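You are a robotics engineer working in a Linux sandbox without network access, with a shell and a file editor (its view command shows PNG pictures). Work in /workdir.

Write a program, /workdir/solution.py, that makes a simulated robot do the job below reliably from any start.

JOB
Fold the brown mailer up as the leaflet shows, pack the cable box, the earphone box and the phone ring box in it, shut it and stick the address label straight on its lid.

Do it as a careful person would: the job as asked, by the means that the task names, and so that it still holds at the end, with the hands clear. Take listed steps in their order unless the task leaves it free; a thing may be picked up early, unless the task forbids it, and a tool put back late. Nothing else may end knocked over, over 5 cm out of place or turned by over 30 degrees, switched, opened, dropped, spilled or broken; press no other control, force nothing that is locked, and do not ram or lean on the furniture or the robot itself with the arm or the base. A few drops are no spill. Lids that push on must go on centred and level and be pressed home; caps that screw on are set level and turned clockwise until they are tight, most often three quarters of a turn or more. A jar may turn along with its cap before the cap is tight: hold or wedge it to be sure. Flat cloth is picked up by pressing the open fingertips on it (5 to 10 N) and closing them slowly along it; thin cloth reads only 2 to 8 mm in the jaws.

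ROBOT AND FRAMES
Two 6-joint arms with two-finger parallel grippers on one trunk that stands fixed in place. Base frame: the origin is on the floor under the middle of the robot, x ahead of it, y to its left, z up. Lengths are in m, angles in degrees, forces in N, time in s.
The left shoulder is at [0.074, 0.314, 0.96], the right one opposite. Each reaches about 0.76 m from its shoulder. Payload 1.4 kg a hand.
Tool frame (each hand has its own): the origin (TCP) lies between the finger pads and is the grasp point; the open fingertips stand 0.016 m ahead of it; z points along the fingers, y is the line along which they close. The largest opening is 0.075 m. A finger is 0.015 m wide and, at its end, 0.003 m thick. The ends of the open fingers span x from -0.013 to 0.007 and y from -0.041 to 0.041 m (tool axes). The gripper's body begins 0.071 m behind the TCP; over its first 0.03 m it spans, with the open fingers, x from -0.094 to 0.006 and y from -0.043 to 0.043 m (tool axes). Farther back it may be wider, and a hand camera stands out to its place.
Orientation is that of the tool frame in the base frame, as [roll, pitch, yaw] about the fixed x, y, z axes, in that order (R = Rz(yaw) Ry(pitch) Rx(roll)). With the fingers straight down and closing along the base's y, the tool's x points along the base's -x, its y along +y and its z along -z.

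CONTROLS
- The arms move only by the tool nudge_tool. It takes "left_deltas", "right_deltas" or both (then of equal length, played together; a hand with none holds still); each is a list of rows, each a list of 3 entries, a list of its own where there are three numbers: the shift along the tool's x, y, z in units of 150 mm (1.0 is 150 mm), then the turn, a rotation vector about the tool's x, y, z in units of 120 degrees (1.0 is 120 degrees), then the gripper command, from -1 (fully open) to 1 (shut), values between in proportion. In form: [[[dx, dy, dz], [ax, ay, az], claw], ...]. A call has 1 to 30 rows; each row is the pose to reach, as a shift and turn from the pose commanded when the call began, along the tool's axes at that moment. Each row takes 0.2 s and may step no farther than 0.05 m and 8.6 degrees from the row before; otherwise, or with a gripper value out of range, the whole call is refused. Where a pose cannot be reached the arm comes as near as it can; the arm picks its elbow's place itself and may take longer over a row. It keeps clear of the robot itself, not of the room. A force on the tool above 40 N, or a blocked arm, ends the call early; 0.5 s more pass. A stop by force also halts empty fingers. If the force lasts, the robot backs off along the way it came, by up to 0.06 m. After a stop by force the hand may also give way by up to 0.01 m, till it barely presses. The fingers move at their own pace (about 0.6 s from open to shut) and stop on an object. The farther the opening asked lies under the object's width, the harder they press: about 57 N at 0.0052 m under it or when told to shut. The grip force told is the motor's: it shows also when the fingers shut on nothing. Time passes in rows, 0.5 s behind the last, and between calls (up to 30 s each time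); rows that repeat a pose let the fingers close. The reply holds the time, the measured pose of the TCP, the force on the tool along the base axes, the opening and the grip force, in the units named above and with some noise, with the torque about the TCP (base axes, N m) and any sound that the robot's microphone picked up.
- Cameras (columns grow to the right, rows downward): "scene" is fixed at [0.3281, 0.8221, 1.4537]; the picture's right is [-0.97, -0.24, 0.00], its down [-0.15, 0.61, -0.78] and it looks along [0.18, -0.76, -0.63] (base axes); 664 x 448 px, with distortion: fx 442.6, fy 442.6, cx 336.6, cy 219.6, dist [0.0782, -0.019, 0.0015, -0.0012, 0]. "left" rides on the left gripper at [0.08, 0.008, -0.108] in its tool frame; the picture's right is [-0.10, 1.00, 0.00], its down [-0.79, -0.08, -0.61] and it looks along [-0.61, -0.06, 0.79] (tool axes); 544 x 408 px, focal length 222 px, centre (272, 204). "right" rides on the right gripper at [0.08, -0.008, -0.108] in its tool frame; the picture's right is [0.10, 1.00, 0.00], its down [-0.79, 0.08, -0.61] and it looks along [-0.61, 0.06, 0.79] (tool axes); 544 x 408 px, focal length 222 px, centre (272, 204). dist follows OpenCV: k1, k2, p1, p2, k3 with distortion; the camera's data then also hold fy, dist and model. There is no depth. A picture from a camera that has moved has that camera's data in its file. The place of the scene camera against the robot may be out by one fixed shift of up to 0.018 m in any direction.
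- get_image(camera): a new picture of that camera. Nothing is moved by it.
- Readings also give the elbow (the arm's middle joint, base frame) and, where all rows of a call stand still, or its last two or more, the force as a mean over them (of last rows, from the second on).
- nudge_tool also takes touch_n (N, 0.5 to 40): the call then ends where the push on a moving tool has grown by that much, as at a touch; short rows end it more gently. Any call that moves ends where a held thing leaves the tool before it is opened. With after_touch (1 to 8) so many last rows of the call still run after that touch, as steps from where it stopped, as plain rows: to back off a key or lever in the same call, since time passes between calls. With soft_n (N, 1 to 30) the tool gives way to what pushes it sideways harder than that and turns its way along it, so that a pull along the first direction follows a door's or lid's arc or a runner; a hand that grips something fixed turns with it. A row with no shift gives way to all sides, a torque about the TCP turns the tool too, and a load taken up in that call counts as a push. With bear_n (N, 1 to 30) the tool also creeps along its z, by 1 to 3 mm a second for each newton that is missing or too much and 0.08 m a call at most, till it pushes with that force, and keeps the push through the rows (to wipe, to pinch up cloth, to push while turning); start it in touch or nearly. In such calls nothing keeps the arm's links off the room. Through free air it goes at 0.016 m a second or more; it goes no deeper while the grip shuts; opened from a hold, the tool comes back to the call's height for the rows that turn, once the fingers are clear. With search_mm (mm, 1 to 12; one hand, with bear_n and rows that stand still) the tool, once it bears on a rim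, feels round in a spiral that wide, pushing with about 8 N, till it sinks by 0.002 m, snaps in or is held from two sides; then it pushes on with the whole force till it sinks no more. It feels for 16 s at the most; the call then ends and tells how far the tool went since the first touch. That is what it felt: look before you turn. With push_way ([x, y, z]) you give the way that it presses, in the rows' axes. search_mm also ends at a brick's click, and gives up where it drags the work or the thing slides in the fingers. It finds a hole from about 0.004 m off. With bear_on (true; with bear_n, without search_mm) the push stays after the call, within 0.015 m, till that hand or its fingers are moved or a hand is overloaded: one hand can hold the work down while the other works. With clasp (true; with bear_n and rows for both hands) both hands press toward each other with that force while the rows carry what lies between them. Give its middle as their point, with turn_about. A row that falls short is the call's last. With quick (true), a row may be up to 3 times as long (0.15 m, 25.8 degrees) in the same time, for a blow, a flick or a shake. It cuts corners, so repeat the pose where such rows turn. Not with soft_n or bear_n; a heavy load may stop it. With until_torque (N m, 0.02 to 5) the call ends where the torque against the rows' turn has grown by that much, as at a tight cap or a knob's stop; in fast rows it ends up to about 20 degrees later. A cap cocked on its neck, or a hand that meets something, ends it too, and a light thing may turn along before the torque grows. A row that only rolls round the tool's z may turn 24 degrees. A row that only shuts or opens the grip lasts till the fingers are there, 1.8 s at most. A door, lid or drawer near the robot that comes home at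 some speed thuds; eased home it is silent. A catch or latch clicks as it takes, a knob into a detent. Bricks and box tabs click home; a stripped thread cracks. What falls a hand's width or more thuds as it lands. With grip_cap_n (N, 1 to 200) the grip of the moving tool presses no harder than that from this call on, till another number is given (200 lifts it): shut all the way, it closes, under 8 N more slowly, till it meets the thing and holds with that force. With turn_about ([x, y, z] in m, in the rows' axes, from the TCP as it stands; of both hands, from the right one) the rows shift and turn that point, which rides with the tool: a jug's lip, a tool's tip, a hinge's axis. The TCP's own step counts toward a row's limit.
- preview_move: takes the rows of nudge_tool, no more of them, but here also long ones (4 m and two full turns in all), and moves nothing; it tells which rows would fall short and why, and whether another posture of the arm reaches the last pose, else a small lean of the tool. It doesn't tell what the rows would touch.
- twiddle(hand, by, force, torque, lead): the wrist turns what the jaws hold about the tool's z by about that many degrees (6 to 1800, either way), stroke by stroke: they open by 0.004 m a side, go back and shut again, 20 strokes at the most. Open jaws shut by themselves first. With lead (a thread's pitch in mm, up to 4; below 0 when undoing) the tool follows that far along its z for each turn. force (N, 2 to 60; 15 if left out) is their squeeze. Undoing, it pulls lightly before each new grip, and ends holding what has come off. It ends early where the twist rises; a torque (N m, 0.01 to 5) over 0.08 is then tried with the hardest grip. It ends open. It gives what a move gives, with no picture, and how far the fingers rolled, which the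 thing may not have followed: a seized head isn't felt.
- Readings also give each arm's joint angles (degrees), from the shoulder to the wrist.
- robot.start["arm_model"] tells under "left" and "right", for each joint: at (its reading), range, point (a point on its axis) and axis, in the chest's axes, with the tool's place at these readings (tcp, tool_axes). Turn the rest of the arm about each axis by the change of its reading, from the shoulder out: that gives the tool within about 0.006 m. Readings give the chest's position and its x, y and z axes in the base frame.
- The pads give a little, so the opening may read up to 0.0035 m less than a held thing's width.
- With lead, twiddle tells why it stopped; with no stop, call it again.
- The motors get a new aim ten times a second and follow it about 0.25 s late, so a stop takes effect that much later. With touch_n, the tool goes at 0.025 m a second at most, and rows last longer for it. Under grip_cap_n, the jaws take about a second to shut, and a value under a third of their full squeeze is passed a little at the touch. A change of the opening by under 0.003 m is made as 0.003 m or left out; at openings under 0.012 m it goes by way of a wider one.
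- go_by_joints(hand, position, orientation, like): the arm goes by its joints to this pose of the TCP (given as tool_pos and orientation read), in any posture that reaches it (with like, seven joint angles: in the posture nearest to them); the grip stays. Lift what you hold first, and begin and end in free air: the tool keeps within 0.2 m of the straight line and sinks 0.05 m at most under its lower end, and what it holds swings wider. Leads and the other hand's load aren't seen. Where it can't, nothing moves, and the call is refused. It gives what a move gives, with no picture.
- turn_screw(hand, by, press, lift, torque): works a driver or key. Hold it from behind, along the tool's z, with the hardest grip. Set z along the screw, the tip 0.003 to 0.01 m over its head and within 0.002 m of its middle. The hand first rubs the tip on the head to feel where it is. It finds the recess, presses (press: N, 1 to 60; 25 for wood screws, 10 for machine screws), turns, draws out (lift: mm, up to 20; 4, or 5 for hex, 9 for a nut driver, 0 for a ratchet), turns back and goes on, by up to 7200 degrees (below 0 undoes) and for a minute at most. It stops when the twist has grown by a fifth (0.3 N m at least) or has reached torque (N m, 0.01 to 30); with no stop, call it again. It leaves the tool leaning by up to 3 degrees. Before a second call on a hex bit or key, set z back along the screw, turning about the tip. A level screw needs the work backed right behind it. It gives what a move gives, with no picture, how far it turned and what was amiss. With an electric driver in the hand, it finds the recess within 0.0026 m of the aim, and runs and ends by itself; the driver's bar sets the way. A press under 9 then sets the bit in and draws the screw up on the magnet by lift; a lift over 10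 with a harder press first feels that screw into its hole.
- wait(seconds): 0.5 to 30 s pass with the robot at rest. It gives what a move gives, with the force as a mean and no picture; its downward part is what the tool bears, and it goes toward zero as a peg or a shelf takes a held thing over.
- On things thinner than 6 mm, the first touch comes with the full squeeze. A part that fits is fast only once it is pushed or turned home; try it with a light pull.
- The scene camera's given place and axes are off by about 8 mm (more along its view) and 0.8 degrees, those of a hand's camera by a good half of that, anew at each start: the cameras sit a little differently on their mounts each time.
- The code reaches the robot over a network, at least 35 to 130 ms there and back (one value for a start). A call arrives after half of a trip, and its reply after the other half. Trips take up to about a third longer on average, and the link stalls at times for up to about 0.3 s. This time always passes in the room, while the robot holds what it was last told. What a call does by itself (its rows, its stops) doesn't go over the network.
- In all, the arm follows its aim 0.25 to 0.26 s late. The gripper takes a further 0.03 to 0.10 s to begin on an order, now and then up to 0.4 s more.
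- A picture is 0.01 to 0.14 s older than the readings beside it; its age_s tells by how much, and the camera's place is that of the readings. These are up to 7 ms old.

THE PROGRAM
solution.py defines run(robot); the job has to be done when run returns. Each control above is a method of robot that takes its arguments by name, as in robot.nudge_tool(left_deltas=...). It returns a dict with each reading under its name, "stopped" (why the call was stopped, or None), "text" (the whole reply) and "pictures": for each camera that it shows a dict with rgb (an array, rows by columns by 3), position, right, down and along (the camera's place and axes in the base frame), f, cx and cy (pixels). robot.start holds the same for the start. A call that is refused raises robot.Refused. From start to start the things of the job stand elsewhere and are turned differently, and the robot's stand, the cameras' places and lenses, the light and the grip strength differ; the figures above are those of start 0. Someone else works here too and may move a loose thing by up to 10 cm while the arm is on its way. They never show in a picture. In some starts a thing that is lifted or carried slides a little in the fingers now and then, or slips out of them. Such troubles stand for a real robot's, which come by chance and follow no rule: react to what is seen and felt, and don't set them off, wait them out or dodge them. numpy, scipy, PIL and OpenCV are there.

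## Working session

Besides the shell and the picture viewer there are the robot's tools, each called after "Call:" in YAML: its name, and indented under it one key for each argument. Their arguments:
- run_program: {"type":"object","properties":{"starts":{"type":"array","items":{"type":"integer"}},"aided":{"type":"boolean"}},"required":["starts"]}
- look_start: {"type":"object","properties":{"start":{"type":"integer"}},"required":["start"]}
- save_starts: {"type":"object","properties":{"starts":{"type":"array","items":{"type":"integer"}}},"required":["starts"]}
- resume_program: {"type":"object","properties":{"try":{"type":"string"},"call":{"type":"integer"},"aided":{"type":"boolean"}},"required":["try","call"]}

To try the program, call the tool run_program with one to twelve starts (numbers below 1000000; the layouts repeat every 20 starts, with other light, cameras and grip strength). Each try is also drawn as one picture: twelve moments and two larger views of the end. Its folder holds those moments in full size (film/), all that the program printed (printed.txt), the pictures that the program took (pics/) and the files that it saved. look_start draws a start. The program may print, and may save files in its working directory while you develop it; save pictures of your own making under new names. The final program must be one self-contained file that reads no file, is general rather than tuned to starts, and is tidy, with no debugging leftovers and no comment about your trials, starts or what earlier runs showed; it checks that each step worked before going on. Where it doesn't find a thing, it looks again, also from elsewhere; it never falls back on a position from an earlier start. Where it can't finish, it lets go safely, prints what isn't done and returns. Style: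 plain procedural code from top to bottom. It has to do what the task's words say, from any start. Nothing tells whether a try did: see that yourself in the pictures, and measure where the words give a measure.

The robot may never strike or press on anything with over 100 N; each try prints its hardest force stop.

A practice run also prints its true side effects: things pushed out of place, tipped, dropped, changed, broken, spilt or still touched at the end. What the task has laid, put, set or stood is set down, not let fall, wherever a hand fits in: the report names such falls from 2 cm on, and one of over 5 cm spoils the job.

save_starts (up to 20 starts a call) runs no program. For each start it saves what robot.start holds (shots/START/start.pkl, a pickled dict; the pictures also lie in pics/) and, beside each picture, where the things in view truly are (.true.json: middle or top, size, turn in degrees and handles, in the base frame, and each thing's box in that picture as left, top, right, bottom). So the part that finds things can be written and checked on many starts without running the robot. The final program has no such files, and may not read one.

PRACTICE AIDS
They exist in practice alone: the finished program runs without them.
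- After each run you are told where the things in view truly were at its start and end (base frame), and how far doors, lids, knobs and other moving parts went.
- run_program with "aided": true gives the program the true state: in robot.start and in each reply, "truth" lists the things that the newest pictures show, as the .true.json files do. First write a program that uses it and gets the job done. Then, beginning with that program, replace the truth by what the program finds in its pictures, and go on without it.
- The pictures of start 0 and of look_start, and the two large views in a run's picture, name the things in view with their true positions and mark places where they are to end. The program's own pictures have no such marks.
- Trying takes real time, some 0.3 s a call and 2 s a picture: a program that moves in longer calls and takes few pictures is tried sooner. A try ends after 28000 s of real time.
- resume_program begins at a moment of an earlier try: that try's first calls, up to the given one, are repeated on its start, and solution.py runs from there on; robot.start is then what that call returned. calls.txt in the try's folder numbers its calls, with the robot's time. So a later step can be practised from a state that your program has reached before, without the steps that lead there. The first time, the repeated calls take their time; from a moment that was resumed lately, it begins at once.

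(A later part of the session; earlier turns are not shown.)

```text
truly, parts that move: brown mailer left front ear turns from 90 (shut) to 0 (open) degrees: -0 at the start, -1.5 to 81.9 on the way, 50.4 at the end; brown mailer left inner wall turns from 90 (shut) to 0 (open) degrees: -0 at the start, -0 to 0.6 on the way, -0 at the end; brown mailer left wall top turns from 90 (shut) to 0 (open) degrees: -0 at the start, -0.1 to 0.4 on the way, -0 at the end; brown mailer left outer wall turns from 90 (shut) to 0 (open) degrees: -0 at the start, -1 to 2.4 on the way, 0.3 at the end; brown mailer right front ear turns from 90 (shut) to 0 (open) degrees: -0 at the start, -2.6 to -0 on the way, -1.4 at the end; brown mailer right outer wall turns from 90 (shut) to 0 (open) degrees: -0 at the start, -0 to 0.9 on the way, -0 at the end; brown mailer right wall top turns from 90 (shut) to 0 (open) degrees: -0 at the start, -0 to 0.3 on the way, 0.2 at the end; brown mailer front wall turns from 90 (shut) to 0 (open) degrees: 0 at the start, 0 to 97.4 on the way, 56.5 at the end
TROUBLE 8 fold_ears did not work ['attempt']
real 978 s, began 18:46:44

start 27: the program ran to its end; ended at 829 s after 886 calls; force stops 0; side effects: none; picture: runs/101_start27/film.png
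truly, at the start (base frame, m): brown mailer middle [0.306, 0.012, 0.751], turned -93.0 degrees; cable box middle [0.475, 0.304, 0.762], turned -140.0 degrees; brown mailer inside top [0.31, 0.011, 0.753], turned -93.0 degrees; earphone box middle [0.428, 0.366, 0.762], turned -148.0 degrees; phone ring box middle [0.381, 0.428, 0.762], turned -137.0 degrees; address label middle [0.411, -0.315, 0.825], turned -90.0 degrees; brown mailer front wall middle [0.226, 0.015, 0.751], turned to 0.0 degrees (shut 90.0, open 0.0); brown mailer right front ear middle [0.223, -0.092, 0.751], turned to -0.0 degrees (shut 90.0, open 0.0); brown mailer right outer wall middle [0.301, -0.106, 0.751], turned to -0.0 degrees (shut 90.0, open 0.0); brown mailer back wall middle [0.387, 0.008, 0.751], turned to -0.0 degrees (shut 90.0, open 0.0); brown mailer left front ear middle [0.232, 0.122, 0.751], turned to -0.0 degrees (shut 90.0, open 0.0); brown mailer left outer wall middle [0.312, 0.129, 0.751], turned to -0.0 degrees (shut 90.0, open 0.0); brown mailer right wall top middle [0.3, -0.138, 0.751], turned to -0.0 degrees (shut 90.0, open 0.0); brown mailer right back ear middle [0.381, -0.099, 0.751], turned to 0.0 degrees (shut 90.0, open 0.0); brown mailer left back ear middle [0.39, 0.115, 0.751], turned to 0.0 degrees (shut 90.0, open 0.0); brown mailer right inner wall middle [0.298, -0.17, 0.751], turned to -0.0 degrees (shut 90.0, open 0.0)
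truly, at the end (base frame, m): address label middle [0.4, 0.028, 0.809], turned -95.0 degrees; label feeder middle [0.455, -0.315, 0.787], turned -90.0 degrees; picking tray middle [0.431, 0.368, 0.757], turned -142.0 degrees; brown mailer left wall top middle [0.408, 0.127, 0.81], turned to 86.2 degrees (shut 90.0, open 0.0); brown mailer left outer wall middle [0.408, 0.13, 0.781], turned to 89.5 degrees (shut 90.0, open 0.0); brown mailer left inner wall middle [0.408, 0.123, 0.782], turned to 93.0 degrees (shut 90.0, open 0.0); brown mailer left lid wing middle [0.408, 0.114, 0.787], turned to 103.3 degrees (shut 90.0, open 0.0); brown mailer right wall top middle [0.393, -0.043, 0.809], turned to 91.2 degrees (shut 90.0, open 0.0); brown mailer front wall middle [0.349, 0.047, 0.78], turned to 89.3 degrees (shut 90.0, open 0.0); brown mailer lid middle [0.401, 0.042, 0.807], turned to 91.5 degrees (shut 90.0, open 0.0); brown mailer right outer wall middle [0.392, -0.046, 0.781], turned to 89.5 degrees (shut 90.0, open 0.0); brown mailer right inner wall middle [0.393, -0.039, 0.781], turned to 88.1 degrees (shut 90.0, open 0.0); brown mailer back wall middle [0.451, 0.037, 0.781], turned to 91.2 degrees (shut 90.0, open 0.0)
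truly, parts that move: brown mailer front wall turns from 90 (shut) to 0 (open) degrees: 0 at the start, -1.4 to 97.4 on the way, 89.3 at the end; brown mailer right front ear turns from 90 (shut) to 0 (open) degrees: -0 at the start, -1.5 to 169.7 on the way, 89.5 at the end; brown mailer right outer wall turns from 90 (shut) to 0 (open) degrees: -0 at the start, -0 to 90.7 on the way, 89.5 at the end; brown mailer back wall turns from 90 (shut) to 0 (open) degrees: -0 at the start, -0 to 162.1 on the way, 91.2 at the end; brown mailer left front ear turns from 90 (shut) to 0 (open) degrees: -0 at the start, -0 to 172 on the way, 89.4 at the end; brown mailer left outer wall turns from 90 (shut) to 0 (open) degrees: -0 at the start, -4.7 to 90.8 on the way, 89.5 at the end; brown mailer right wall top turns from 90 (shut) to 0 (open) degrees: -0 at the start, -0 to 98.4 on the way, 91.2 at the end; brown mailer right back ear turns from 90 (shut) to 0 (open) degrees: 0 at the start, -77.2 to 172 on the way, 89.4 at the end
real 1501 s, began 18:47:22

start 29: the program ran to its end; ended at 849 s after 903 calls; force stops 0; side effects: none; picture: runs/101_start29/film.png
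truly, at the start (base frame, m): brown mailer middle [0.324, -0.079, 0.751], turned -93.0 degrees; cable box middle [0.395, 0.192, 0.762], turned -175.0 degrees; brown mailer inside top [0.328, -0.079, 0.753], turned -93.0 degrees; earphone box middle [0.392, 0.27, 0.762], turned 177.0 degrees; phone ring box middle [0.39, 0.348, 0.762], turned -172.0 degrees; address label middle [0.411, -0.415, 0.825], turned -90.0 degrees; brown mailer back wall middle [0.404, -0.084, 0.751], turned to -0.0 degrees (shut 90.0, open 0.0); picking tray middle [0.392, 0.27, 0.757], turned -178.0 degrees; brown mailer front wall middle [0.244, -0.074, 0.751], turned to 0.0 degrees (shut 90.0, open 0.0); brown mailer left inner wall middle [0.334, 0.102, 0.751], turned to -0.0 degrees (shut 90.0, open 0.0); brown mailer right outer wall middle [0.317, -0.196, 0.751], turned to -0.0 degrees (shut 90.0, open 0.0); brown mailer right back ear middle [0.397, -0.191, 0.751], turned to 0.0 degrees (shut 90.0, open 0.0); brown mailer right front ear middle [0.239, -0.182, 0.751], turned to -0.0 degrees (shut 90.0, open 0.0); brown mailer left wall top middle [0.332, 0.071, 0.751], turned to -0.0 degrees (shut 90.0, open 0.0); brown mailer left outer wall middle [0.33, 0.038, 0.751], turned to -0.0 degrees (shut 90.0, open 0.0); brown mailer right wall top middle [0.315, -0.229, 0.751], turned to -0.0 degrees (shut 90.0, open 0.0)
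truly, at the end (base frame, m): brown mailer middle [0.408, 0.05, 0.751], turned -98.0 degrees; address label middle [0.407, 0.036, 0.809], turned -98.0 degrees; picking tray middle [0.392, 0.272, 0.757], turned -178.0 degrees; label feeder middle [0.455, -0.415, 0.787], turned -90.0 degrees; brown mailer left wall top middle [0.42, 0.134, 0.81], turned to 84.1 degrees (shut 90.0, open 0.0); brown mailer left outer wall middle [0.421, 0.137, 0.781], turned to 89.5 degrees (shut 90.0, open 0.0); brown mailer left inner wall middle [0.42, 0.13, 0.782], turned to 95.1 degrees (shut 90.0, open 0.0); brown mailer left lid wing middle [0.419, 0.121, 0.787], turned to 103.3 degrees (shut 90.0, open 0.0); brown mailer front wall middle [0.357, 0.057, 0.78], turned to 89.3 degrees (shut 90.0, open 0.0); brown mailer right wall top middle [0.396, -0.035, 0.81], turned to 88.2 degrees (shut 90.0, open 0.0); brown mailer lid middle [0.409, 0.05, 0.807], turned to 91.5 degrees (shut 90.0, open 0.0); brown mailer right outer wall middle [0.396, -0.038, 0.781], turned to 89.5 degrees (shut 90.0, open 0.0); brown mailer right inner wall middle [0.397, -0.031, 0.782], turned to 91.1 degrees (shut 90.0, open 0.0); brown mailer back wall middle [0.459, 0.043, 0.781], turned to 91.2 degrees (shut 90.0, open 0.0)
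truly, parts that move: brown mailer back wall turns from 90 (shut) to 0 (open) degrees: -0 at the start, -0 to 161.9 on the way, 91.2 at the end; brown mailer front wall turns from 90 (shut) to 0 (open) degrees: 0 at the start, -1 to 97.8 on the way, 89.3 at the end; brown mailer left inner wall turns from 90 (shut) to 0 (open) degrees: -0 at the start, -0 to 110.9 on the way, 95.1 at the end; brown mailer right outer wall turns from 90 (shut) to 0 (open) degrees: -0 at the start, -0 to 90.5 on the way, 89.5 at the end; brown mailer right back ear turns from 90 (shut) to 0 (open) degrees: 0 at the start, -76.6 to 172 on the way, 89.4 at the end; brown mailer right front ear turns from 90 (shut) to 0 (open) degrees: -0 at the start, -1.3 to 171.2 on the way, 89.5 at the end; brown mailer left wall top turns from 90 (shut) to 0 (open) degrees: -0 at the start, -0.1 to 90 on the way, 84.1 at the end; brown mailer left outer wall turns from 90 (shut) to 0 (open) degrees: -0 at the start, -2.9 to 90.8 on the way, 89.5 at the end
real 1528 s, began 18:47:03

start 31: the program ran to its end; ended at 798 s after 880 calls; force stops 0; side effects: none; picture: runs/101_start31/film.png
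truly, at the start (base frame, m): brown mailer middle [0.341, 0.075, 0.751], turned -102.0 degrees; cable box middle [0.5, 0.383, 0.762], turned -115.0 degrees; brown mailer inside top [0.345, 0.075, 0.753], turned -102.0 degrees; earphone box middle [0.431, 0.42, 0.762], turned -123.0 degrees; phone ring box middle [0.362, 0.457, 0.762], turned -112.0 degrees; address label middle [0.461, -0.265, 0.825], turned -90.0 degrees; brown mailer right front ear middle [0.241, -0.013, 0.751], turned to -0.0 degrees (shut 90.0, open 0.0); brown mailer front wall middle [0.263, 0.092, 0.751], turned to -0.0 degrees (shut 90.0, open 0.0); brown mailer right outer wall middle [0.316, -0.039, 0.751], turned to -0.0 degrees (shut 90.0, open 0.0); brown mailer right wall top middle [0.31, -0.071, 0.751], turned to -0.0 degrees (shut 90.0, open 0.0); brown mailer right inner wall middle [0.303, -0.102, 0.751], turned to -0.0 degrees (shut 90.0, open 0.0); brown mailer right back ear middle [0.396, -0.046, 0.751], turned to 0.0 degrees (shut 90.0, open 0.0); brown mailer back wall middle [0.42, 0.059, 0.751], turned to -0.0 degrees (shut 90.0, open 0.0); brown mailer left front ear middle [0.286, 0.197, 0.751], turned to -0.0 degrees (shut 90.0, open 0.0); brown mailer left outer wall middle [0.366, 0.19, 0.751], turned to -0.0 degrees (shut 90.0, open 0.0); brown mailer right lid wing middle [0.477, -0.054, 0.751], turned to 0.0 degrees (shut 90.0, open 0.0)
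truly, at the end (base frame, m): address label middle [0.407, 0.042, 0.809], turned -97.0 degrees; brown mailer left wall top middle [0.414, 0.137, 0.81], turned to 88.8 degrees (shut 90.0, open 0.0); picking tray middle [0.431, 0.42, 0.757], turned -118.0 degrees; brown mailer left outer wall middle [0.415, 0.14, 0.781], turned to 89.5 degrees (shut 90.0, open 0.0); brown mailer left inner wall middle [0.414, 0.133, 0.781], turned to 90.4 degrees (shut 90.0, open 0.0); brown mailer left lid wing middle [0.414, 0.124, 0.787], turned to 103.3 degrees (shut 90.0, open 0.0); label feeder middle [0.505, -0.265, 0.787], turned -90.0 degrees; brown mailer front wall middle [0.351, 0.06, 0.78], turned to 89.3 degrees (shut 90.0, open 0.0); brown mailer lid middle [0.403, 0.053, 0.807], turned to 91.5 degrees (shut 90.0, open 0.0); brown mailer right wall top middle [0.39, -0.032, 0.81], turned to 89.1 degrees (shut 90.0, open 0.0); brown mailer back wall middle [0.453, 0.045, 0.781], turned to 91.2 degrees (shut 90.0, open 0.0); brown mailer right outer wall middle [0.39, -0.035, 0.781], turned to 89.5 degrees (shut 90.0, open 0.0); brown mailer right inner wall middle [0.391, -0.028, 0.781], turned to 90.2 degrees (shut 90.0, open 0.0)
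truly, parts that move: brown mailer right front ear turns from 90 (shut) to 0 (open) degrees: -0 at the start, -0.5 to 172 on the way, 89.5 at the end; brown mailer front wall turns from 90 (shut) to 0 (open) degrees: -0 at the start, -0.4 to 97.5 on the way, 89.3 at the end; brown mailer right outer wall turns from 90 (shut) to 0 (open) degrees: -0 at the start, -0 to 90.6 on the way, 89.5 at the end; brown mailer right wall top turns from 90 (shut) to 0 (open) degrees: -0 at the start, -0 to 98.5 on the way, 89.1 at the end; brown mailer right inner wall turns from 90 (shut) to 0 (open) degrees: -0 at the start, -0 to 108.3 on the way, 90.2 at the end; brown mailer right back ear turns from 90 (shut) to 0 (open) degrees: 0 at the start, -77.4 to 172 on the way, 89.4 at the end; brown mailer back wall turns from 90 (shut) to 0 (open) degrees: -0 at the start, -0 to 162.1 on the way, 91.2 at the end; brown mailer left front ear turns from 90 (shut) to 0 (open) degrees: -0 at the start, -0 to 172 on the way, 89.4 at the end
real 1419 s, began 18:47:24

start 32: the program ran to its end; ended at 921 s after 948 calls; force stops 0; side effects: none; picture: runs/101_start32/film.png
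truly, at the start (base frame, m): brown mailer middle [0.382, -0.059, 0.751], turned -68.0 degrees; cable box middle [0.459, 0.383, 0.762], turned -29.0 degrees; brown mailer inside top [0.386, -0.058, 0.753], turned -68.0 degrees; earphone box middle [0.417, 0.317, 0.762], turned -37.0 degrees; phone ring box middle [0.375, 0.251, 0.762], turned -26.0 degrees; address label middle [0.411, -0.415, 0.825], turned -90.0 degrees; brown mailer left inner wall middle [0.313, 0.109, 0.751], turned to -0.0 degrees (shut 90.0, open 0.0); picking tray middle [0.417, 0.317, 0.757], turned -32.0 degrees; brown mailer front wall middle [0.308, -0.09, 0.751], turned to 0.0 degrees (shut 90.0, open 0.0); brown mailer left front ear middle [0.268, 0.01, 0.751], turned to -0.0 degrees (shut 90.0, open 0.0); brown mailer left wall top middle [0.325, 0.08, 0.751], turned to -0.0 degrees (shut 90.0, open 0.0); brown mailer left outer wall middle [0.337, 0.05, 0.751], turned to -0.0 degrees (shut 90.0, open 0.0); brown mailer left back ear middle [0.414, 0.07, 0.751], turned to 0.0 degrees (shut 90.0, open 0.0); brown mailer right front ear middle [0.349, -0.189, 0.751], turned to -0.0 degrees (shut 90.0, open 0.0); brown mailer left lid wing middle [0.493, 0.092, 0.751], turned to 0.0 degrees (shut 90.0, open 0.0); brown mailer back wall middle [0.457, -0.029, 0.751], turned to -0.0 degrees (shut 90.0, open 0.0)
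truly, at the end (base frame, m): brown mailer middle [0.413, 0.031, 0.751], turned -101.0 degrees; address label middle [0.413, 0.017, 0.809], turned -101.0 degrees; picking tray middle [0.417, 0.317, 0.757], turned -32.0 degrees; label feeder middle [0.455, -0.415, 0.787], turned -90.0 degrees; brown mailer left wall top middle [0.429, 0.114, 0.81], turned to 84.1 degrees (shut 90.0, open 0.0); brown mailer left outer wall middle [0.43, 0.118, 0.781], turned to 89.5 degrees (shut 90.0, open 0.0); brown mailer left inner wall middle [0.429, 0.111, 0.782], turned to 95.2 degrees (shut 90.0, open 0.0); brown mailer left lid wing middle [0.428, 0.101, 0.787], turned to 103.3 degrees (shut 90.0, open 0.0); brown mailer right wall top middle [0.396, -0.053, 0.81], turned to 89.6 degrees (shut 90.0, open 0.0); brown mailer front wall middle [0.362, 0.041, 0.78], turned to 89.3 degrees (shut 90.0, open 0.0); brown mailer tuck flap middle [0.365, 0.041, 0.779], turned to 88.0 degrees (shut 90.0, open 0.0); brown mailer lid middle [0.413, 0.031, 0.807], turned to 91.5 degrees (shut 90.0, open 0.0); brown mailer right outer wall middle [0.395, -0.056, 0.781], turned to 89.5 degrees (shut 90.0, open 0.0); brown mailer right inner wall middle [0.397, -0.049, 0.781], turned to 89.7 degrees (shut 90.0, open 0.0); brown mailer back wall middle [0.463, 0.021, 0.781], turned to 91.2 degrees (shut 90.0, open 0.0)
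truly, parts that move: brown mailer left inner wall turns from 90 (shut) to 0 (open) degrees: -0 at the start, -0 to 105.6 on the way, 95.2 at the end; brown mailer front wall turns from 90 (shut) to 0 (open) degrees: 0 at the start, 0 to 97.2 on the way, 89.3 at the end; brown mailer left front ear turns from 90 (shut) to 0 (open) degrees: -0 at the start, -0 to 172 on the way, 89.4 at the end; brown mailer left wall top turns from 90 (shut) to 0 (open) degrees: -0 at the start, -0.2 to 87.7 on the way, 84.1 at the end; brown mailer left outer wall turns from 90 (shut) to 0 (open) degrees: -0 at the start, -2.1 to 90.6 on the way, 89.5 at the end; brown mailer left back ear turns from 90 (shut) to 0 (open) degrees: 0 at the start, -44.5 to 172 on the way, 89.4 at the end; brown mailer right front ear turns from 90 (shut) to 0 (open) degrees: -0 at the start, -1.4 to 171.5 on the way, 89.4 at the end; brown mailer left lid wing turns from 90 (shut) to 0 (open) degrees: 0 at the start, 0 to 172 on the way, 103.3 at the end
real 1649 s, began 18:46:45

start 33: the program ran to its end; ended at 909 s after 900 calls; force stops 0; side effects: none; picture: runs/101_start33/film.png
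truly, at the start (base frame, m): brown mailer middle [0.286, -0.081, 0.751], turned -104.0 degrees; cable box middle [0.338, 0.367, 0.762], turned 55.0 degrees; brown mailer inside top [0.29, -0.082, 0.753], turned -104.0 degrees; earphone box middle [0.4, 0.32, 0.762], turned 47.0 degrees; phone ring box middle [0.462, 0.272, 0.762], turned 58.0 degrees; address label middle [0.361, -0.415, 0.825], turned -90.0 degrees; brown mailer back wall middle [0.364, -0.1, 0.751], turned to -0.0 degrees (shut 90.0, open 0.0); brown mailer right back ear middle [0.336, -0.204, 0.751], turned to 0.0 degrees (shut 90.0, open 0.0); brown mailer right outer wall middle [0.257, -0.195, 0.751], turned to -0.0 degrees (shut 90.0, open 0.0); brown mailer front wall middle [0.208, -0.062, 0.751], turned to 0.0 degrees (shut 90.0, open 0.0); brown mailer right wall top middle [0.249, -0.226, 0.751], turned to -0.0 degrees (shut 90.0, open 0.0); brown mailer lid middle [0.44, -0.12, 0.751], turned to -0.0 degrees (shut 90.0, open 0.0); brown mailer right front ear middle [0.183, -0.166, 0.751], turned to -0.0 degrees (shut 90.0, open 0.0); brown mailer right lid wing middle [0.417, -0.215, 0.751], turned to 0.0 degrees (shut 90.0, open 0.0); brown mailer left back ear middle [0.388, 0.004, 0.751], turned to 0.0 degrees (shut 90.0, open 0.0); brown mailer left outer wall middle [0.314, 0.033, 0.751], turned to -0.0 degrees (shut 90.0, open 0.0)
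truly, at the end (base frame, m): brown mailer middle [0.403, 0.034, 0.751], turned -95.0 degrees; address label middle [0.405, 0.02, 0.809], turned -94.0 degrees; label feeder middle [0.405, -0.415, 0.787], turned -90.0 degrees; picking tray middle [0.403, 0.323, 0.757], turned 54.0 degrees; brown mailer left wall top middle [0.411, 0.119, 0.81], turned to 87.8 degrees (shut 90.0, open 0.0); brown mailer left outer wall middle [0.411, 0.122, 0.781], turned to 89.5 degrees (shut 90.0, open 0.0); brown mailer left inner wall middle [0.41, 0.115, 0.782], turned to 91.4 degrees (shut 90.0, open 0.0); brown mailer left lid wing middle [0.411, 0.105, 0.787], turned to 103.3 degrees (shut 90.0, open 0.0); brown mailer right wall top middle [0.395, -0.051, 0.81], turned to 90.3 degrees (shut 90.0, open 0.0); brown mailer right outer wall middle [0.395, -0.054, 0.781], turned to 89.5 degrees (shut 90.0, open 0.0); brown mailer right inner wall middle [0.396, -0.047, 0.781], turned to 89.0 degrees (shut 90.0, open 0.0); brown mailer front wall middle [0.351, 0.038, 0.78], turned to 89.3 degrees (shut 90.0, open 0.0); brown mailer lid middle [0.403, 0.034, 0.807], turned to 91.5 degrees (shut 90.0, open 0.0); brown mailer back wall middle [0.454, 0.029, 0.781], turned to 91.2 degrees (shut 90.0, open 0.0)
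truly, parts that move: brown mailer back wall turns from 90 (shut) to 0 (open) degrees: -0 at the start, -0 to 162.2 on the way, 91.2 at the end; brown mailer right back ear turns from 90 (shut) to 0 (open) degrees: 0 at the start, -77.5 to 172 on the way, 89.4 at the end; brown mailer right outer wall turns from 90 (shut) to 0 (open) degrees: -0 at the start, -0 to 90.2 on the way, 89.5 at the end; brown mailer front wall turns from 90 (shut) to 0 (open) degrees: 0 at the start, -0.8 to 97.1 on the way, 89.3 at the end; brown mailer right wall top turns from 90 (shut) to 0 (open) degrees: -0 at the start, -0 to 98.1 on the way, 90.3 at the end; brown mailer lid turns from 90 (shut) to 0 (open) degrees: -0 at the start, -3.2 to 91.5 on the way, 91.5 at the end; brown mailer right front ear turns from 90 (shut) to 0 (open) degrees: -0 at the start, -1.4 to 171.7 on the way, 89.4 at the end; brown mailer right lid wing turns from 90 (shut) to 0 (open) degrees: 0 at the start, -5.9 to 172 on the way, 103.3 at the end
real 1644 s, began 18:46:45

start 34: the program ran to its end; ended at 858 s after 896 calls; force stops 0; side effects: none; picture: runs/101_start34/film.png
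truly, at the start (base frame, m): brown mailer middle [0.242, -0.047, 0.751], turned -73.0 degrees; cable box middle [0.473, 0.324, 0.762], turned -73.0 degrees; brown mailer inside top [0.246, -0.046, 0.753], turned -73.0 degrees; earphone box middle [0.397, 0.305, 0.762], turned -81.0 degrees; phone ring box middle [0.321, 0.286, 0.762], turned -70.0 degrees; address label middle [0.361, -0.365, 0.825], turned -90.0 degrees; brown mailer back wall middle [0.319, -0.024, 0.751], turned to -0.0 degrees (shut 90.0, open 0.0); brown mailer front wall middle [0.165, -0.07, 0.751], turned to 0.0 degrees (shut 90.0, open 0.0); brown mailer right outer wall middle [0.276, -0.159, 0.751], turned to -0.0 degrees (shut 90.0, open 0.0); picking tray middle [0.397, 0.305, 0.757], turned -76.0 degrees; brown mailer right back ear middle [0.349, -0.127, 0.751], turned to 0.0 degrees (shut 90.0, open 0.0); brown mailer left back ear middle [0.287, 0.079, 0.751], turned to 0.0 degrees (shut 90.0, open 0.0); brown mailer left outer wall middle [0.208, 0.066, 0.751], turned to -0.0 degrees (shut 90.0, open 0.0); brown mailer lid middle [0.395, -0.001, 0.751], turned to -0.0 degrees (shut 90.0, open 0.0); brown mailer right wall top middle [0.285, -0.19, 0.751], turned to -0.0 degrees (shut 90.0, open 0.0); brown mailer right front ear middle [0.197, -0.173, 0.751], turned to -0.0 degrees (shut 90.0, open 0.0)
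truly, at the end (base frame, m): brown mailer middle [0.415, 0.019, 0.751], turned -101.0 degrees; address label middle [0.416, 0.006, 0.809], turned -97.0 degrees; label feeder middle [0.405, -0.365, 0.787], turned -90.0 degrees; picking tray middle [0.397, 0.305, 0.757], turned -76.0 degrees; brown mailer left wall top middle [0.431, 0.103, 0.81], turned to 84.7 degrees (shut 90.0, open 0.0); brown mailer left outer wall middle [0.432, 0.106, 0.781], turned to 89.5 degrees (shut 90.0, open 0.0); brown mailer left inner wall middle [0.43, 0.099, 0.782], turned to 94.5 degrees (shut 90.0, open 0.0); brown mailer left lid wing middle [0.429, 0.09, 0.787], turned to 103.3 degrees (shut 90.0, open 0.0); brown mailer right wall top middle [0.399, -0.064, 0.81], turned to 86.2 degrees (shut 90.0, open 0.0); brown mailer right outer wall middle [0.398, -0.068, 0.781], turned to 89.5 degrees (shut 90.0, open 0.0); brown mailer front wall middle [0.364, 0.029, 0.78], turned to 89.3 degrees (shut 90.0, open 0.0); brown mailer right inner wall middle [0.399, -0.061, 0.782], turned to 93.1 degrees (shut 90.0, open 0.0); brown mailer lid middle [0.415, 0.019, 0.807], turned to 91.5 degrees (shut 90.0, open 0.0); brown mailer back wall middle [0.465, 0.01, 0.781], turned to 91.2 degrees (shut 90.0, open 0.0); square parcel middle [0.666, 0.305, 0.77], turned -96.0 degrees
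truly, parts that move: brown mailer back wall turns from 90 (shut) to 0 (open) degrees: -0 at the start, -0 to 162.1 on the way, 91.2 at the end; brown mailer front wall turns from 90 (shut) to 0 (open) degrees: 0 at the start, 0 to 98.3 on the way, 89.3 at the end; brown mailer right outer wall turns from 90 (shut) to 0 (open) degrees: -0 at the start, -0 to 90.8 on the way, 89.5 at the end; brown mailer right back ear turns from 90 (shut) to 0 (open) degrees: 0 at the start, -77.3 to 172 on the way, 89.5 at the end; brown mailer left back ear turns from 90 (shut) to 0 (open) degrees: 0 at the start, -77.3 to 172 on the way, 89.4 at the end; brown mailer left outer wall turns from 90 (shut) to 0 (open) degrees: -0 at the start, -1.1 to 90.7 on the way, 89.5 at the end; brown mailer lid turns from 90 (shut) to 0 (open) degrees: -0 at the start, -1.9 to 91.5 on the way, 91.5 at the end; brown mailer right wall top turns from 90 (shut) to 0 (open) degrees: -0 at the start, -0 to 98.5 on the way, 86.2 at the end
real 1542 s, began 18:47:01

start 36: the program ran to its end; ended at 928 s after 938 calls; force stops 0; side effects: none; picture: runs/101_start36/film.png
truly, at the start (base frame, m): brown mailer middle [0.361, -0.014, 0.751], turned -67.0 degrees; cable box middle [0.418, 0.333, 0.762], turned 79.0 degrees; brown mailer inside top [0.364, -0.013, 0.753], turned -67.0 degrees; earphone box middle [0.494, 0.314, 0.762], turned 71.0 degrees; phone ring box middle [0.57, 0.296, 0.762], turned 82.0 degrees; address label middle [0.454, -0.407, 0.825], turned -103.0 degrees; label feeder middle [0.497, -0.417, 0.787], turned -103.0 degrees; picking tray middle [0.494, 0.314, 0.757], turned 76.0 degrees; brown mailer right front ear middle [0.331,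 -0.144, 0.751], turned to -0.0 degrees (shut 90.0, open 0.0); brown mailer right inner wall middle [0.433, -0.181, 0.751], turned to -0.0 degrees (shut 90.0, open 0.0); brown mailer left inner wall middle [0.289, 0.152, 0.751], turned to -0.0 degrees (shut 90.0, open 0.0); brown mailer right wall top middle [0.42, -0.152, 0.751], turned to -0.0 degrees (shut 90.0, open 0.0); brown mailer right outer wall middle [0.407, -0.122, 0.751], turned to -0.0 degrees (shut 90.0, open 0.0); brown mailer left wall top middle [0.301, 0.123, 0.751], turned to -0.0 degrees (shut 90.0, open 0.0); left drawer of the table middle [0.448, 0.26, 0.655], slid to 0.0 (shut 0.0, open 0.31)
truly, at the end (base frame, m): brown mailer middle [0.415, 0.014, 0.751], turned -108.0 degrees; address label middle [0.413, -0.001, 0.809], turned -110.0 degrees; picking tray middle [0.494, 0.314, 0.757], turned 76.0 degrees; label feeder middle [0.497, -0.417, 0.787], turned -103.0 degrees; brown mailer left wall top middle [0.441, 0.095, 0.81], turned to 81.3 degrees (shut 90.0, open 0.0); brown mailer left outer wall middle [0.442, 0.098, 0.781], turned to 89.6 degrees (shut 90.0, open 0.0); brown mailer right wall top middle [0.389, -0.067, 0.809], turned to 92.0 degrees (shut 90.0, open 0.0); brown mailer left inner wall middle [0.44, 0.091, 0.782], turned to 97.9 degrees (shut 90.0, open 0.0); brown mailer left lid wing middle [0.438, 0.082, 0.787], turned to 103.3 degrees (shut 90.0, open 0.0); brown mailer right outer wall middle [0.388, -0.07, 0.781], turned to 89.5 degrees (shut 90.0, open 0.0); brown mailer right inner wall middle [0.39, -0.064, 0.781], turned to 87.3 degrees (shut 90.0, open 0.0); brown mailer front wall middle [0.366, 0.03, 0.78], turned to 89.3 degrees (shut 90.0, open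 0.0); brown mailer lid middle [0.415, 0.014, 0.807], turned to 91.5 degrees (shut 90.0, open 0.0); brown mailer back wall middle [0.464, -0.002, 0.781], turned to 91.2 degrees (shut 90.0, open 0.0)
truly, parts that move: brown mailer right front ear turns from 90 (shut) to 0 (open) degrees: -0 at the start, -1.5 to 172 on the way, 89.4 at the end; brown mailer right inner wall turns from 90 (shut) to 0 (open) degrees: -0 at the start, -0 to 102.9 on the way, 87.3 at the end; brown mailer left inner wall turns from 90 (shut) to 0 (open) degrees: -0 at the start, -0 to 109.2 on the way, 97.9 at the end; brown mailer right wall top turns from 90 (shut) to 0 (open) degrees: -0 at the start, -0 to 99 on the way, 92 at the end; brown mailer right outer wall turns from 90 (shut) to 0 (open) degrees: -0 at the start, -0 to 90.5 on the way, 89.5 at the end; brown mailer left wall top turns from 90 (shut) to 0 (open) degrees: -0 at the start, -0.1 to 87.9 on the way, 81.3 at the end; left drawer of the table slides from 0 (shut) to 310 (open) mm: 0 at the start, 0 to 0 on the way, 0 at the end; brown mailer left outer wall turns from 90 (shut) to 0 (open) degrees: -0 at the start, -2 to 90.5 on the way, 89.6 at the end
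real 1649 s, began 18:46:45

start 37: the program ran to its end; ended at 842 s after 910 calls; force stops 0; side effects: none; picture: runs/101_start37/film.png
truly, at the start (base frame, m): brown mailer middle [0.415, 0.028, 0.751], turned -111.0 degrees; cable box middle [0.388, 0.335, 0.762], turned 126.0 degrees; brown mailer inside top [0.419, 0.027, 0.753], turned -111.0 degrees; earphone box middle [0.453, 0.378, 0.762], turned 118.0 degrees; phone ring box middle [0.519, 0.421, 0.762], turned 129.0 degrees; address label middle [0.461, -0.365, 0.825], turned -90.0 degrees; label feeder middle [0.505, -0.365, 0.787], turned -90.0 degrees; brown mailer right inner wall middle [0.35, -0.141, 0.751], turned to -0.0 degrees (shut 90.0, open 0.0); picking tray middle [0.453, 0.378, 0.757], turned 123.0 degrees; right drawer of the table middle [0.448, -0.34, 0.655], slid to 0.0 (shut 0.0, open 0.31); brown mailer right wall top middle [0.361, -0.112, 0.751], turned to -0.0 degrees (shut 90.0, open 0.0); brown mailer right outer wall middle [0.373, -0.081, 0.751], turned to -0.0 degrees (shut 90.0, open 0.0); brown mailer right back ear middle [0.45, -0.1, 0.751], turned to 0.0 degrees (shut 90.0, open 0.0); brown mailer right front ear middle [0.303, -0.044, 0.751], turned to -0.0 degrees (shut 90.0, open 0.0); brown mailer right lid wing middle [0.529, -0.121, 0.751], turned to 0.0 degrees (shut 90.0, open 0.0)
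truly, at the end (base frame, m): address label middle [0.398, 0.016, 0.809], turned -103.0 degrees; picking tray middle [0.453, 0.378, 0.757], turned 123.0 degrees; brown mailer left wall top middle [0.409, 0.116, 0.81], turned to 82.5 degrees (shut 90.0, open 0.0); label feeder middle [0.505, -0.365, 0.787], turned -90.0 degrees; brown mailer left outer wall middle [0.41, 0.119, 0.781], turned to 89.6 degrees (shut 90.0, open 0.0); brown mailer left inner wall middle [0.409, 0.112, 0.782], turned to 96.7 degrees (shut 90.0, open 0.0); brown mailer left lid wing middle [0.409, 0.103, 0.787], turned to 103.3 degrees (shut 90.0, open 0.0); brown mailer right wall top middle [0.388, -0.053, 0.809], turned to 91.2 degrees (shut 90.0, open 0.0); brown mailer front wall middle [0.347, 0.038, 0.78], turned to 89.3 degrees (shut 90.0, open 0.0); brown mailer right outer wall middle [0.387, -0.056, 0.781], turned to 89.5 degrees (shut 90.0, open 0.0); brown mailer lid middle [0.399, 0.031, 0.807], turned to 91.5 degrees (shut 90.0, open 0.0); brown mailer right inner wall middle [0.388, -0.049, 0.781], turned to 88.1 degrees (shut 90.0, open 0.0); right drawer of the table middle [0.448, -0.34, 0.655], slid to 0.0 (shut 0.0, open 0.31); left drawer of the table middle [0.448, 0.26, 0.655], slid to 0.0 (shut 0.0, open 0.31); brown mailer back wall middle [0.449, 0.025, 0.781], turned to 91.2 degrees (shut 90.0, open 0.0)
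truly, parts that move: brown mailer right inner wall turns from 90 (shut) to 0 (open) degrees: -0 at the start, -0.1 to 106.7 on the way, 88.1 at the end; right drawer of the table slides from 0 (shut) to 310 (open) mm: 0 at the start, 0 to 0 on the way, 0 at the end; brown mailer right wall top turns from 90 (shut) to 0 (open) degrees: -0 at the start, -0.1 to 98.7 on the way, 91.2 at the end; brown mailer right outer wall turns from 90 (shut) to 0 (open) degrees: -0 at the start, -0 to 90.5 on the way, 89.5 at the end; brown mailer right back ear turns from 90 (shut) to 0 (open) degrees: 0 at the start, -77.8 to 172 on the way, 89.5 at the end; brown mailer right front ear turns from 90 (shut) to 0 (open) degrees: -0 at the start, -0.6 to 168.8 on the way, 89.4 at the end; brown mailer right lid wing turns from 90 (shut) to 0 (open) degrees: 0 at the start, -6.1 to 172 on the way, 103.2 at the end; brown mailer left front ear turns from 90 (shut) to 0 (open) degrees: -0 at the start, -0 to 170.2 on the way, 89.4 at the end
real 1448 s, began 18:47:21

start 39: the program ran to its end; ended at 861 s after 940 calls; force stops 0; side effects: none; picture: runs/101_start39/film.png
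truly, at the start (base frame, m): brown mailer middle [0.311, 0.054, 0.751], turned -80.0 degrees; cable box middle [0.373, 0.35, 0.762], turned 155.0 degrees; brown mailer inside top [0.314, 0.055, 0.753], turned -80.0 degrees; earphone box middle [0.41, 0.419, 0.762], turned 147.0 degrees; phone ring box middle [0.446, 0.488, 0.762], turned 158.0 degrees; address label middle [0.406, -0.354, 0.825], turned -91.0 degrees; brown mailer front wall middle [0.232, 0.04, 0.751], turned to 0.0 degrees (shut 90.0, open 0.0); brown mailer right front ear middle [0.251, -0.066, 0.751], turned to -0.0 degrees (shut 90.0, open 0.0); brown mailer right outer wall middle [0.331, -0.062, 0.751], turned to -0.0 degrees (shut 90.0, open 0.0); brown mailer back wall middle [0.39, 0.068, 0.751], turned to -0.0 degrees (shut 90.0, open 0.0); brown mailer left front ear middle [0.214, 0.146, 0.751], turned to -0.0 degrees (shut 90.0, open 0.0); brown mailer right wall top middle [0.336, -0.094, 0.751], turned to -0.0 degrees (shut 90.0, open 0.0); brown mailer left outer wall middle [0.29, 0.17, 0.751], turned to -0.0 degrees (shut 90.0, open 0.0); brown mailer right back ear middle [0.407, -0.038, 0.751], turned to 0.0 degrees (shut 90.0, open 0.0); brown mailer right inner wall middle [0.342, -0.125, 0.751], turned to -0.0 degrees (shut 90.0, open 0.0); brown mailer left wall top middle [0.285, 0.201, 0.751], turned to -0.0 degrees (shut 90.0, open 0.0)
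truly, at the end (base frame, m): address label middle [0.399, 0.013, 0.809], turned -96.0 degrees; label feeder middle [0.45, -0.355, 0.787], turned -91.0 degrees; picking tray middle [0.41, 0.419, 0.757], turned 152.0 degrees; brown mailer left wall top middle [0.405, 0.115, 0.81], turned to 83.3 degrees (shut 90.0, open 0.0); brown mailer left outer wall middle [0.405, 0.118, 0.781], turned to 89.6 degrees (shut 90.0, open 0.0); brown mailer left inner wall middle [0.404, 0.111, 0.782], turned to 96.0 degrees (shut 90.0, open 0.0); brown mailer left lid wing middle [0.405, 0.102, 0.787], turned to 103.3 degrees (shut 90.0, open 0.0); brown mailer right wall top middle [0.388, -0.055, 0.809], turned to 91.1 degrees (shut 90.0, open 0.0); left drawer of the table middle [0.398, 0.31, 0.655], slid to 0.0 (shut 0.0, open 0.31); brown mailer front wall middle [0.345, 0.035, 0.78], turned to 89.3 degrees (shut 90.0, open 0.0); brown mailer lid middle [0.397, 0.03, 0.807], turned to 91.5 degrees (shut 90.0, open 0.0); brown mailer right outer wall middle [0.388, -0.058, 0.781], turned to 89.5 degrees (shut 90.0, open 0.0); brown mailer right inner wall middle [0.388, -0.051, 0.781], turned to 88.2 degrees (shut 90.0, open 0.0); brown mailer back wall middle [0.447, 0.025, 0.781], turned to 91.2 degrees (shut 90.0, open 0.0)
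truly, parts that move: brown mailer front wall turns from 90 (shut) to 0 (open) degrees: 0 at the start, -0.4 to 97.2 on the way, 89.3 at the end; brown mailer right front ear turns from 90 (shut) to 0 (open) degrees: -0 at the start, -0.1 to 144.5 on the way, 89.4 at the end; brown mailer right outer wall turns from 90 (shut) to 0 (open) degrees: -0 at the start, -0 to 90.1 on the way, 89.5 at the end; brown mailer back wall turns from 90 (shut) to 0 (open) degrees: -0 at the start, -0 to 162.1 on the way, 91.2 at the end; brown mailer left front ear turns from 90 (shut) to 0 (open) degrees: -0 at the start, -0 to 172 on the way, 89.4 at the end; brown mailer right wall top turns from 90 (shut) to 0 (open) degrees: -0 at the start, -0 to 98.1 on the way, 91.1 at the end; brown mailer left outer wall turns from 90 (shut) to 0 (open) degrees: -0 at the start, -3.7 to 90.5 on the way, 89.6 at the end; brown mailer right back ear turns from 90 (shut) to 0 (open) degrees: 0 at the start, -77.2 to 172 on the way, 89.4 at the end
real 1537 s, began 18:47:24
```

```bash
cd /workdir; cat > sm.sh <<'E'
#!/bin/bash
# summary of a batch
for d in runs/$1_start*; do echo -n "${d#runs/}: "; grep -hE "try [0-9]|label off|put back|did not get|edged|stop .*limit|tilt [0-9]+$" $d/log.txt | sed -E 's/ +/ /g' | cut -c1-${2:-90} | tr '\n' ';' | cut -c1-${3:-600}; echo; done | grep .
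E
chmod +x sm.sh; ./sm.sh 101; sed -n '/== 16 /,$p' runs/101_start24/log.txt | cut -c1-220 | head -24;  sed -n '/== 4 /,$p' runs/101_start25/log.txt | sed -E 's/ +/ /g' | cut -c1-140 | head -64
```

```text
101_start22:  peek 35 crease_side [ 399 -29 -101] z807 tilt 39; put back [ 399. 58. -102.] [ 405. 27.4 -104. ]; tilt 32; label off [ 1. 1. -4. 0.] 96 1;
101_start24:  peek 32 crease_side [390 -51 -99] z810 tilt 39;pack, try 1: the earphone box was not seen from close by.; peek 63 snag [389 -69 -98] z751 tilt 0;pack, try 2: the earphone box was not seen from close by.; peek 68 snag [389 -69 -98] z751 tilt 0;pack, try 3: the earphone box was not seen from close by.; peek 73 snag [389 -69 -98] z751 tilt 0;
101_start25:  stop stopped (left hand): the force on the tool passed its limit at 40 N (t;push_flap, try 1: a hand gave way: stopped (left hand): the force on the tool passed its l; put back [ 274. 40. -121.] [335. 0. -90.]; peek 28 fold_back [344 5 -89] z752 tilt 0;fold_back, try 1: the back wall does not stand.;fold_ears, try 1: the left front ear does not stay in.; peek 51 snag [403 -96 -99] z751 tilt 0;fold_ears, try 2: the left front ear does not stay in.; peek 60 snag [405 -96 -99] z751 tilt 0;fold_ears, try 3: the left front ear does not stay in.; peek 69 snag [412 -98 -98] z751 tilt 0;
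101_start27:  tilt 28; label off [-1. 2. -0. 0.] 112 0;
101_start29:  peek 32 crease_side [398 -84 -99] z809 tilt 39; tilt 28; label off [-0. 2. -0. 1.] 117 0;
101_start31:  peek 32 crease_side [ 397 -5 -102] z807 tilt 39; tilt 26; label off [3. 3. 1. 0.] 89 0;
101_start32:  peek 34 crease_side [ 397 -85 -101] z808 tilt 39; tilt 30; label off [2. 3. 0. 1.] 120 0;
101_start33:  peek 34 crease_side [388 -90 -99] z807 tilt 39; tilt 28; label off [1. 2. 1. 0.] 114 0;
101_start34:  peek 32 crease_side [ 394 -59 -103] z807 tilt 39; tilt 30; label off [2. 1. 4. 1.] 118 2;
101_start36:  peek 32 crease_side [ 400 -72 -101] z807 tilt 39; put back [397. 53. -99.] [ 405. 24.3 -104. ]; tilt 32; label off [ 1. 1. -3. 1.] 106 0;
101_start37:  peek 35 crease_side [ 393 -70 -100] z808 tilt 39; tilt 30; label off [-3. 1. -6. 0.] 96 0;
101_start39:  peek 38 crease_side [ 389 -31 -100] z807 tilt 39; tilt 28; label off [-0. -0. -1. 0.] 82 0;
== 16 pack earphone box call 561 t 578
  61 earphone box 45/0 [327 297 151   5] e [ 6 -6 -1] tilt 0 
  62 earphone box 15/9 [328 298 152   5] e [ 7 -5  0] tilt 0 BAD
pack, try 1: the earphone box was not seen from close by.
   snag ['pack:868', 'pick:853', 'require:368']
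   peek 63 snag [389 -69 -98] z751 tilt 0
   sync [-0.  0.  1.] [-1. -2. -1.]
  65 earphone box 0/20 [ 410 -106  -99    3] e [  89 -409  -71] tilt 0 BAD
  66 earphone box 45/0 [327 297 151   5] e [ 6 -6 -1] tilt 0 
  67 earphone box 15/9 [328 297 151   5] e [ 7 -6 -1] tilt 0 BAD
pack, try 2: the earphone box was not seen from close by.
   snag ['pack:868', 'pick:853', 'require:368']
   peek 68 snag [389 -69 -98] z751 tilt 0
   sync [1. 0. 2.] [-1. -2. -1.]
  70 earphone box 3/18 [ 412  -96 -100    3] e [  91 -399  -72] tilt 0 BAD
  71 earphone box 45/0 [327 297 151   5] e [ 6 -6 -1] tilt 0 
  72 earphone box 15/9 [329 297 151   5] e [ 8 -6 -1] tilt 0 BAD
pack, try 3: the earphone box was not seen from close by.
   snag ['pack:868', 'pick:853', 'require:368']
   peek 73 snag [389 -69 -98] z751 tilt 0
TROUBLE 16 pack did not work ['attempt']
   sync [ 1. -1.  1.] [-1. -2. -1.]
real 1096 s, began 18:47:02
== 4 push_flap call 118 t 100
 stop stopped (left hand): the force on the tool passed its limit at 40 N (t
push_flap, try 1: a hand gave way: stopped (left hand): the force on the tool passed its limit at 40 N (the readings are from after the stop
 snag ['push_flap:705', 'rest:1144', 'rest:373']
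 peek 16 snag [ 281 32 -115] z754 tilt 1 back=55
 sync [ 4. 3. -4.] [-2. -1. -0.]
 17 151/8 [ 274 38 -121] e [0 2 0] back=35(-1) 
 put back [ 274. 40. -121.] [335. 0. -90.]
 19 drag 184/9 [ 315 8 -103] e [2 0 0] 
 21 drag 188/8 [321 3 -98] e [2 2 0] 
== 5 fold_back call 226 t 197
 peek 28 fold_back [344 5 -89] z752 tilt 0
 29 fold_back 145/19 [344 6 -89] e [0 1 0] rw=21(-18) 
fold_back, try 1: the back wall does not stand.
 snag ['fold_back:714', 'require:368']
 peek 30 snag [344 6 -89] z752 tilt 0 rw=21
 sync [ 3. 2. -3.] [-2. -1. -2.]
 peek 32 fold_back [347 6 -88] z752 tilt 0 back=136 rw=21
 33 fold_back 167/14 [347 7 -88] e [1 2 0] back=79(+0) 
== 6 fold_front call 281 t 287
 34 rock 198/4 [351 7 -88] e [-1 1 0] tilt=71(-0) back=71(+3) rw=21(-9) 
 35 take_wall 134/5 [351 7 -88] e [0 3 0] tilt=71(+0) 
 36 fold_front 104/1 [394 -98 -99] e [1 1 0] front=97(-0) rw=21(-2) 
== 7 press_walls call 308 t 316
 37 press_walls 141/6 [395 -99 -99] e [1 2 1] front=56(+0) 
 peek 38 press_back [395 -99 -99] z751 tilt 0 back=162 rbe=-78
 39 press_back 129/3 [394 -98 -99] e [1 3 0] front=45(-4) back=100(+0) lbe=-45(-0) rbe=-45(+1) rw=16(+2) 
== 8 fold_ears left call 346 t 382
 41 take_wall 210/2 [394 -98 -99] e [0 2 0] front=47(+1) 
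 42 fold_ear 146/4 [401 -94 -99] e [0 2 0] front=80(+3) 
 peek 43 fold_ear [402 -94 -99] z752 tilt 1 back=78
 44 fold_ear 134/9 [402 -94 -99] e [0 2 0] back=81(-1) lbe=-44(+151) 
 peek 46 fold_ear [402 -95 -99] z751 tilt 0 lbe=-44 lfe=82
 47 fold_ear 177/12 [402 -95 -99] e [0 1 0] lfe=47(+1) 
 peek 49 fold_ear [403 -96 -99] z751 tilt 0 lbe=-44 lfe=82
fold_ears, try 1: the left front ear does not stay in.
 snag ['fold_ears:776', 'require:368']
 peek 51 snag [403 -96 -99] z751 tilt 0
 sync [ 1. 8. -1.] [ 0. -1. 1.]
 52 127/9 [404 -97 -99] e [-1 1 0] front=57(-3) 
 54 fold_ear 174/13 [405 -94 -98] e [0 2 0] front=81(-0) 
 peek 55 fold_ear [405 -95 -98] z751 tilt 0 lbe=-44 lfe=81
 peek 58 fold_ear [405 -96 -98] z751 tilt 0 lbe=-44 lfe=81
fold_ears, try 2: the left front ear does not stay in.
 snag ['fold_ears:776', 'require:368']
 peek 60 snag [405 -96 -99] z751 tilt 0
 sync [ 3. 2. -3.] [1. 0. 1.]
 61 121/9 [409 -97 -98] e [-2 1 1] front=57(-2) 
 63 fold_ear 179/11 [412 -95 -98] e [-1 2 1] front=80(-0) 
 peek 64 fold_ear [411 -96 -97] z751 tilt 0 lbe=-44 lfe=81
 peek 67 fold_ear [412 -97 -98] z751 tilt 0 lbe=-44 lfe=82
fold_ears, try 3: the left front ear does not stay in.
 snag ['fold_ears:776', 'require:368']
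 peek 69 snag [412 -98 -98] z751 tilt 0
TROUBLE 8 fold_ears did not work ['attempt']
 sync [ 2. 2. -1.] [-0. 0. 1.]
real 978 s, began 18:46:44
```

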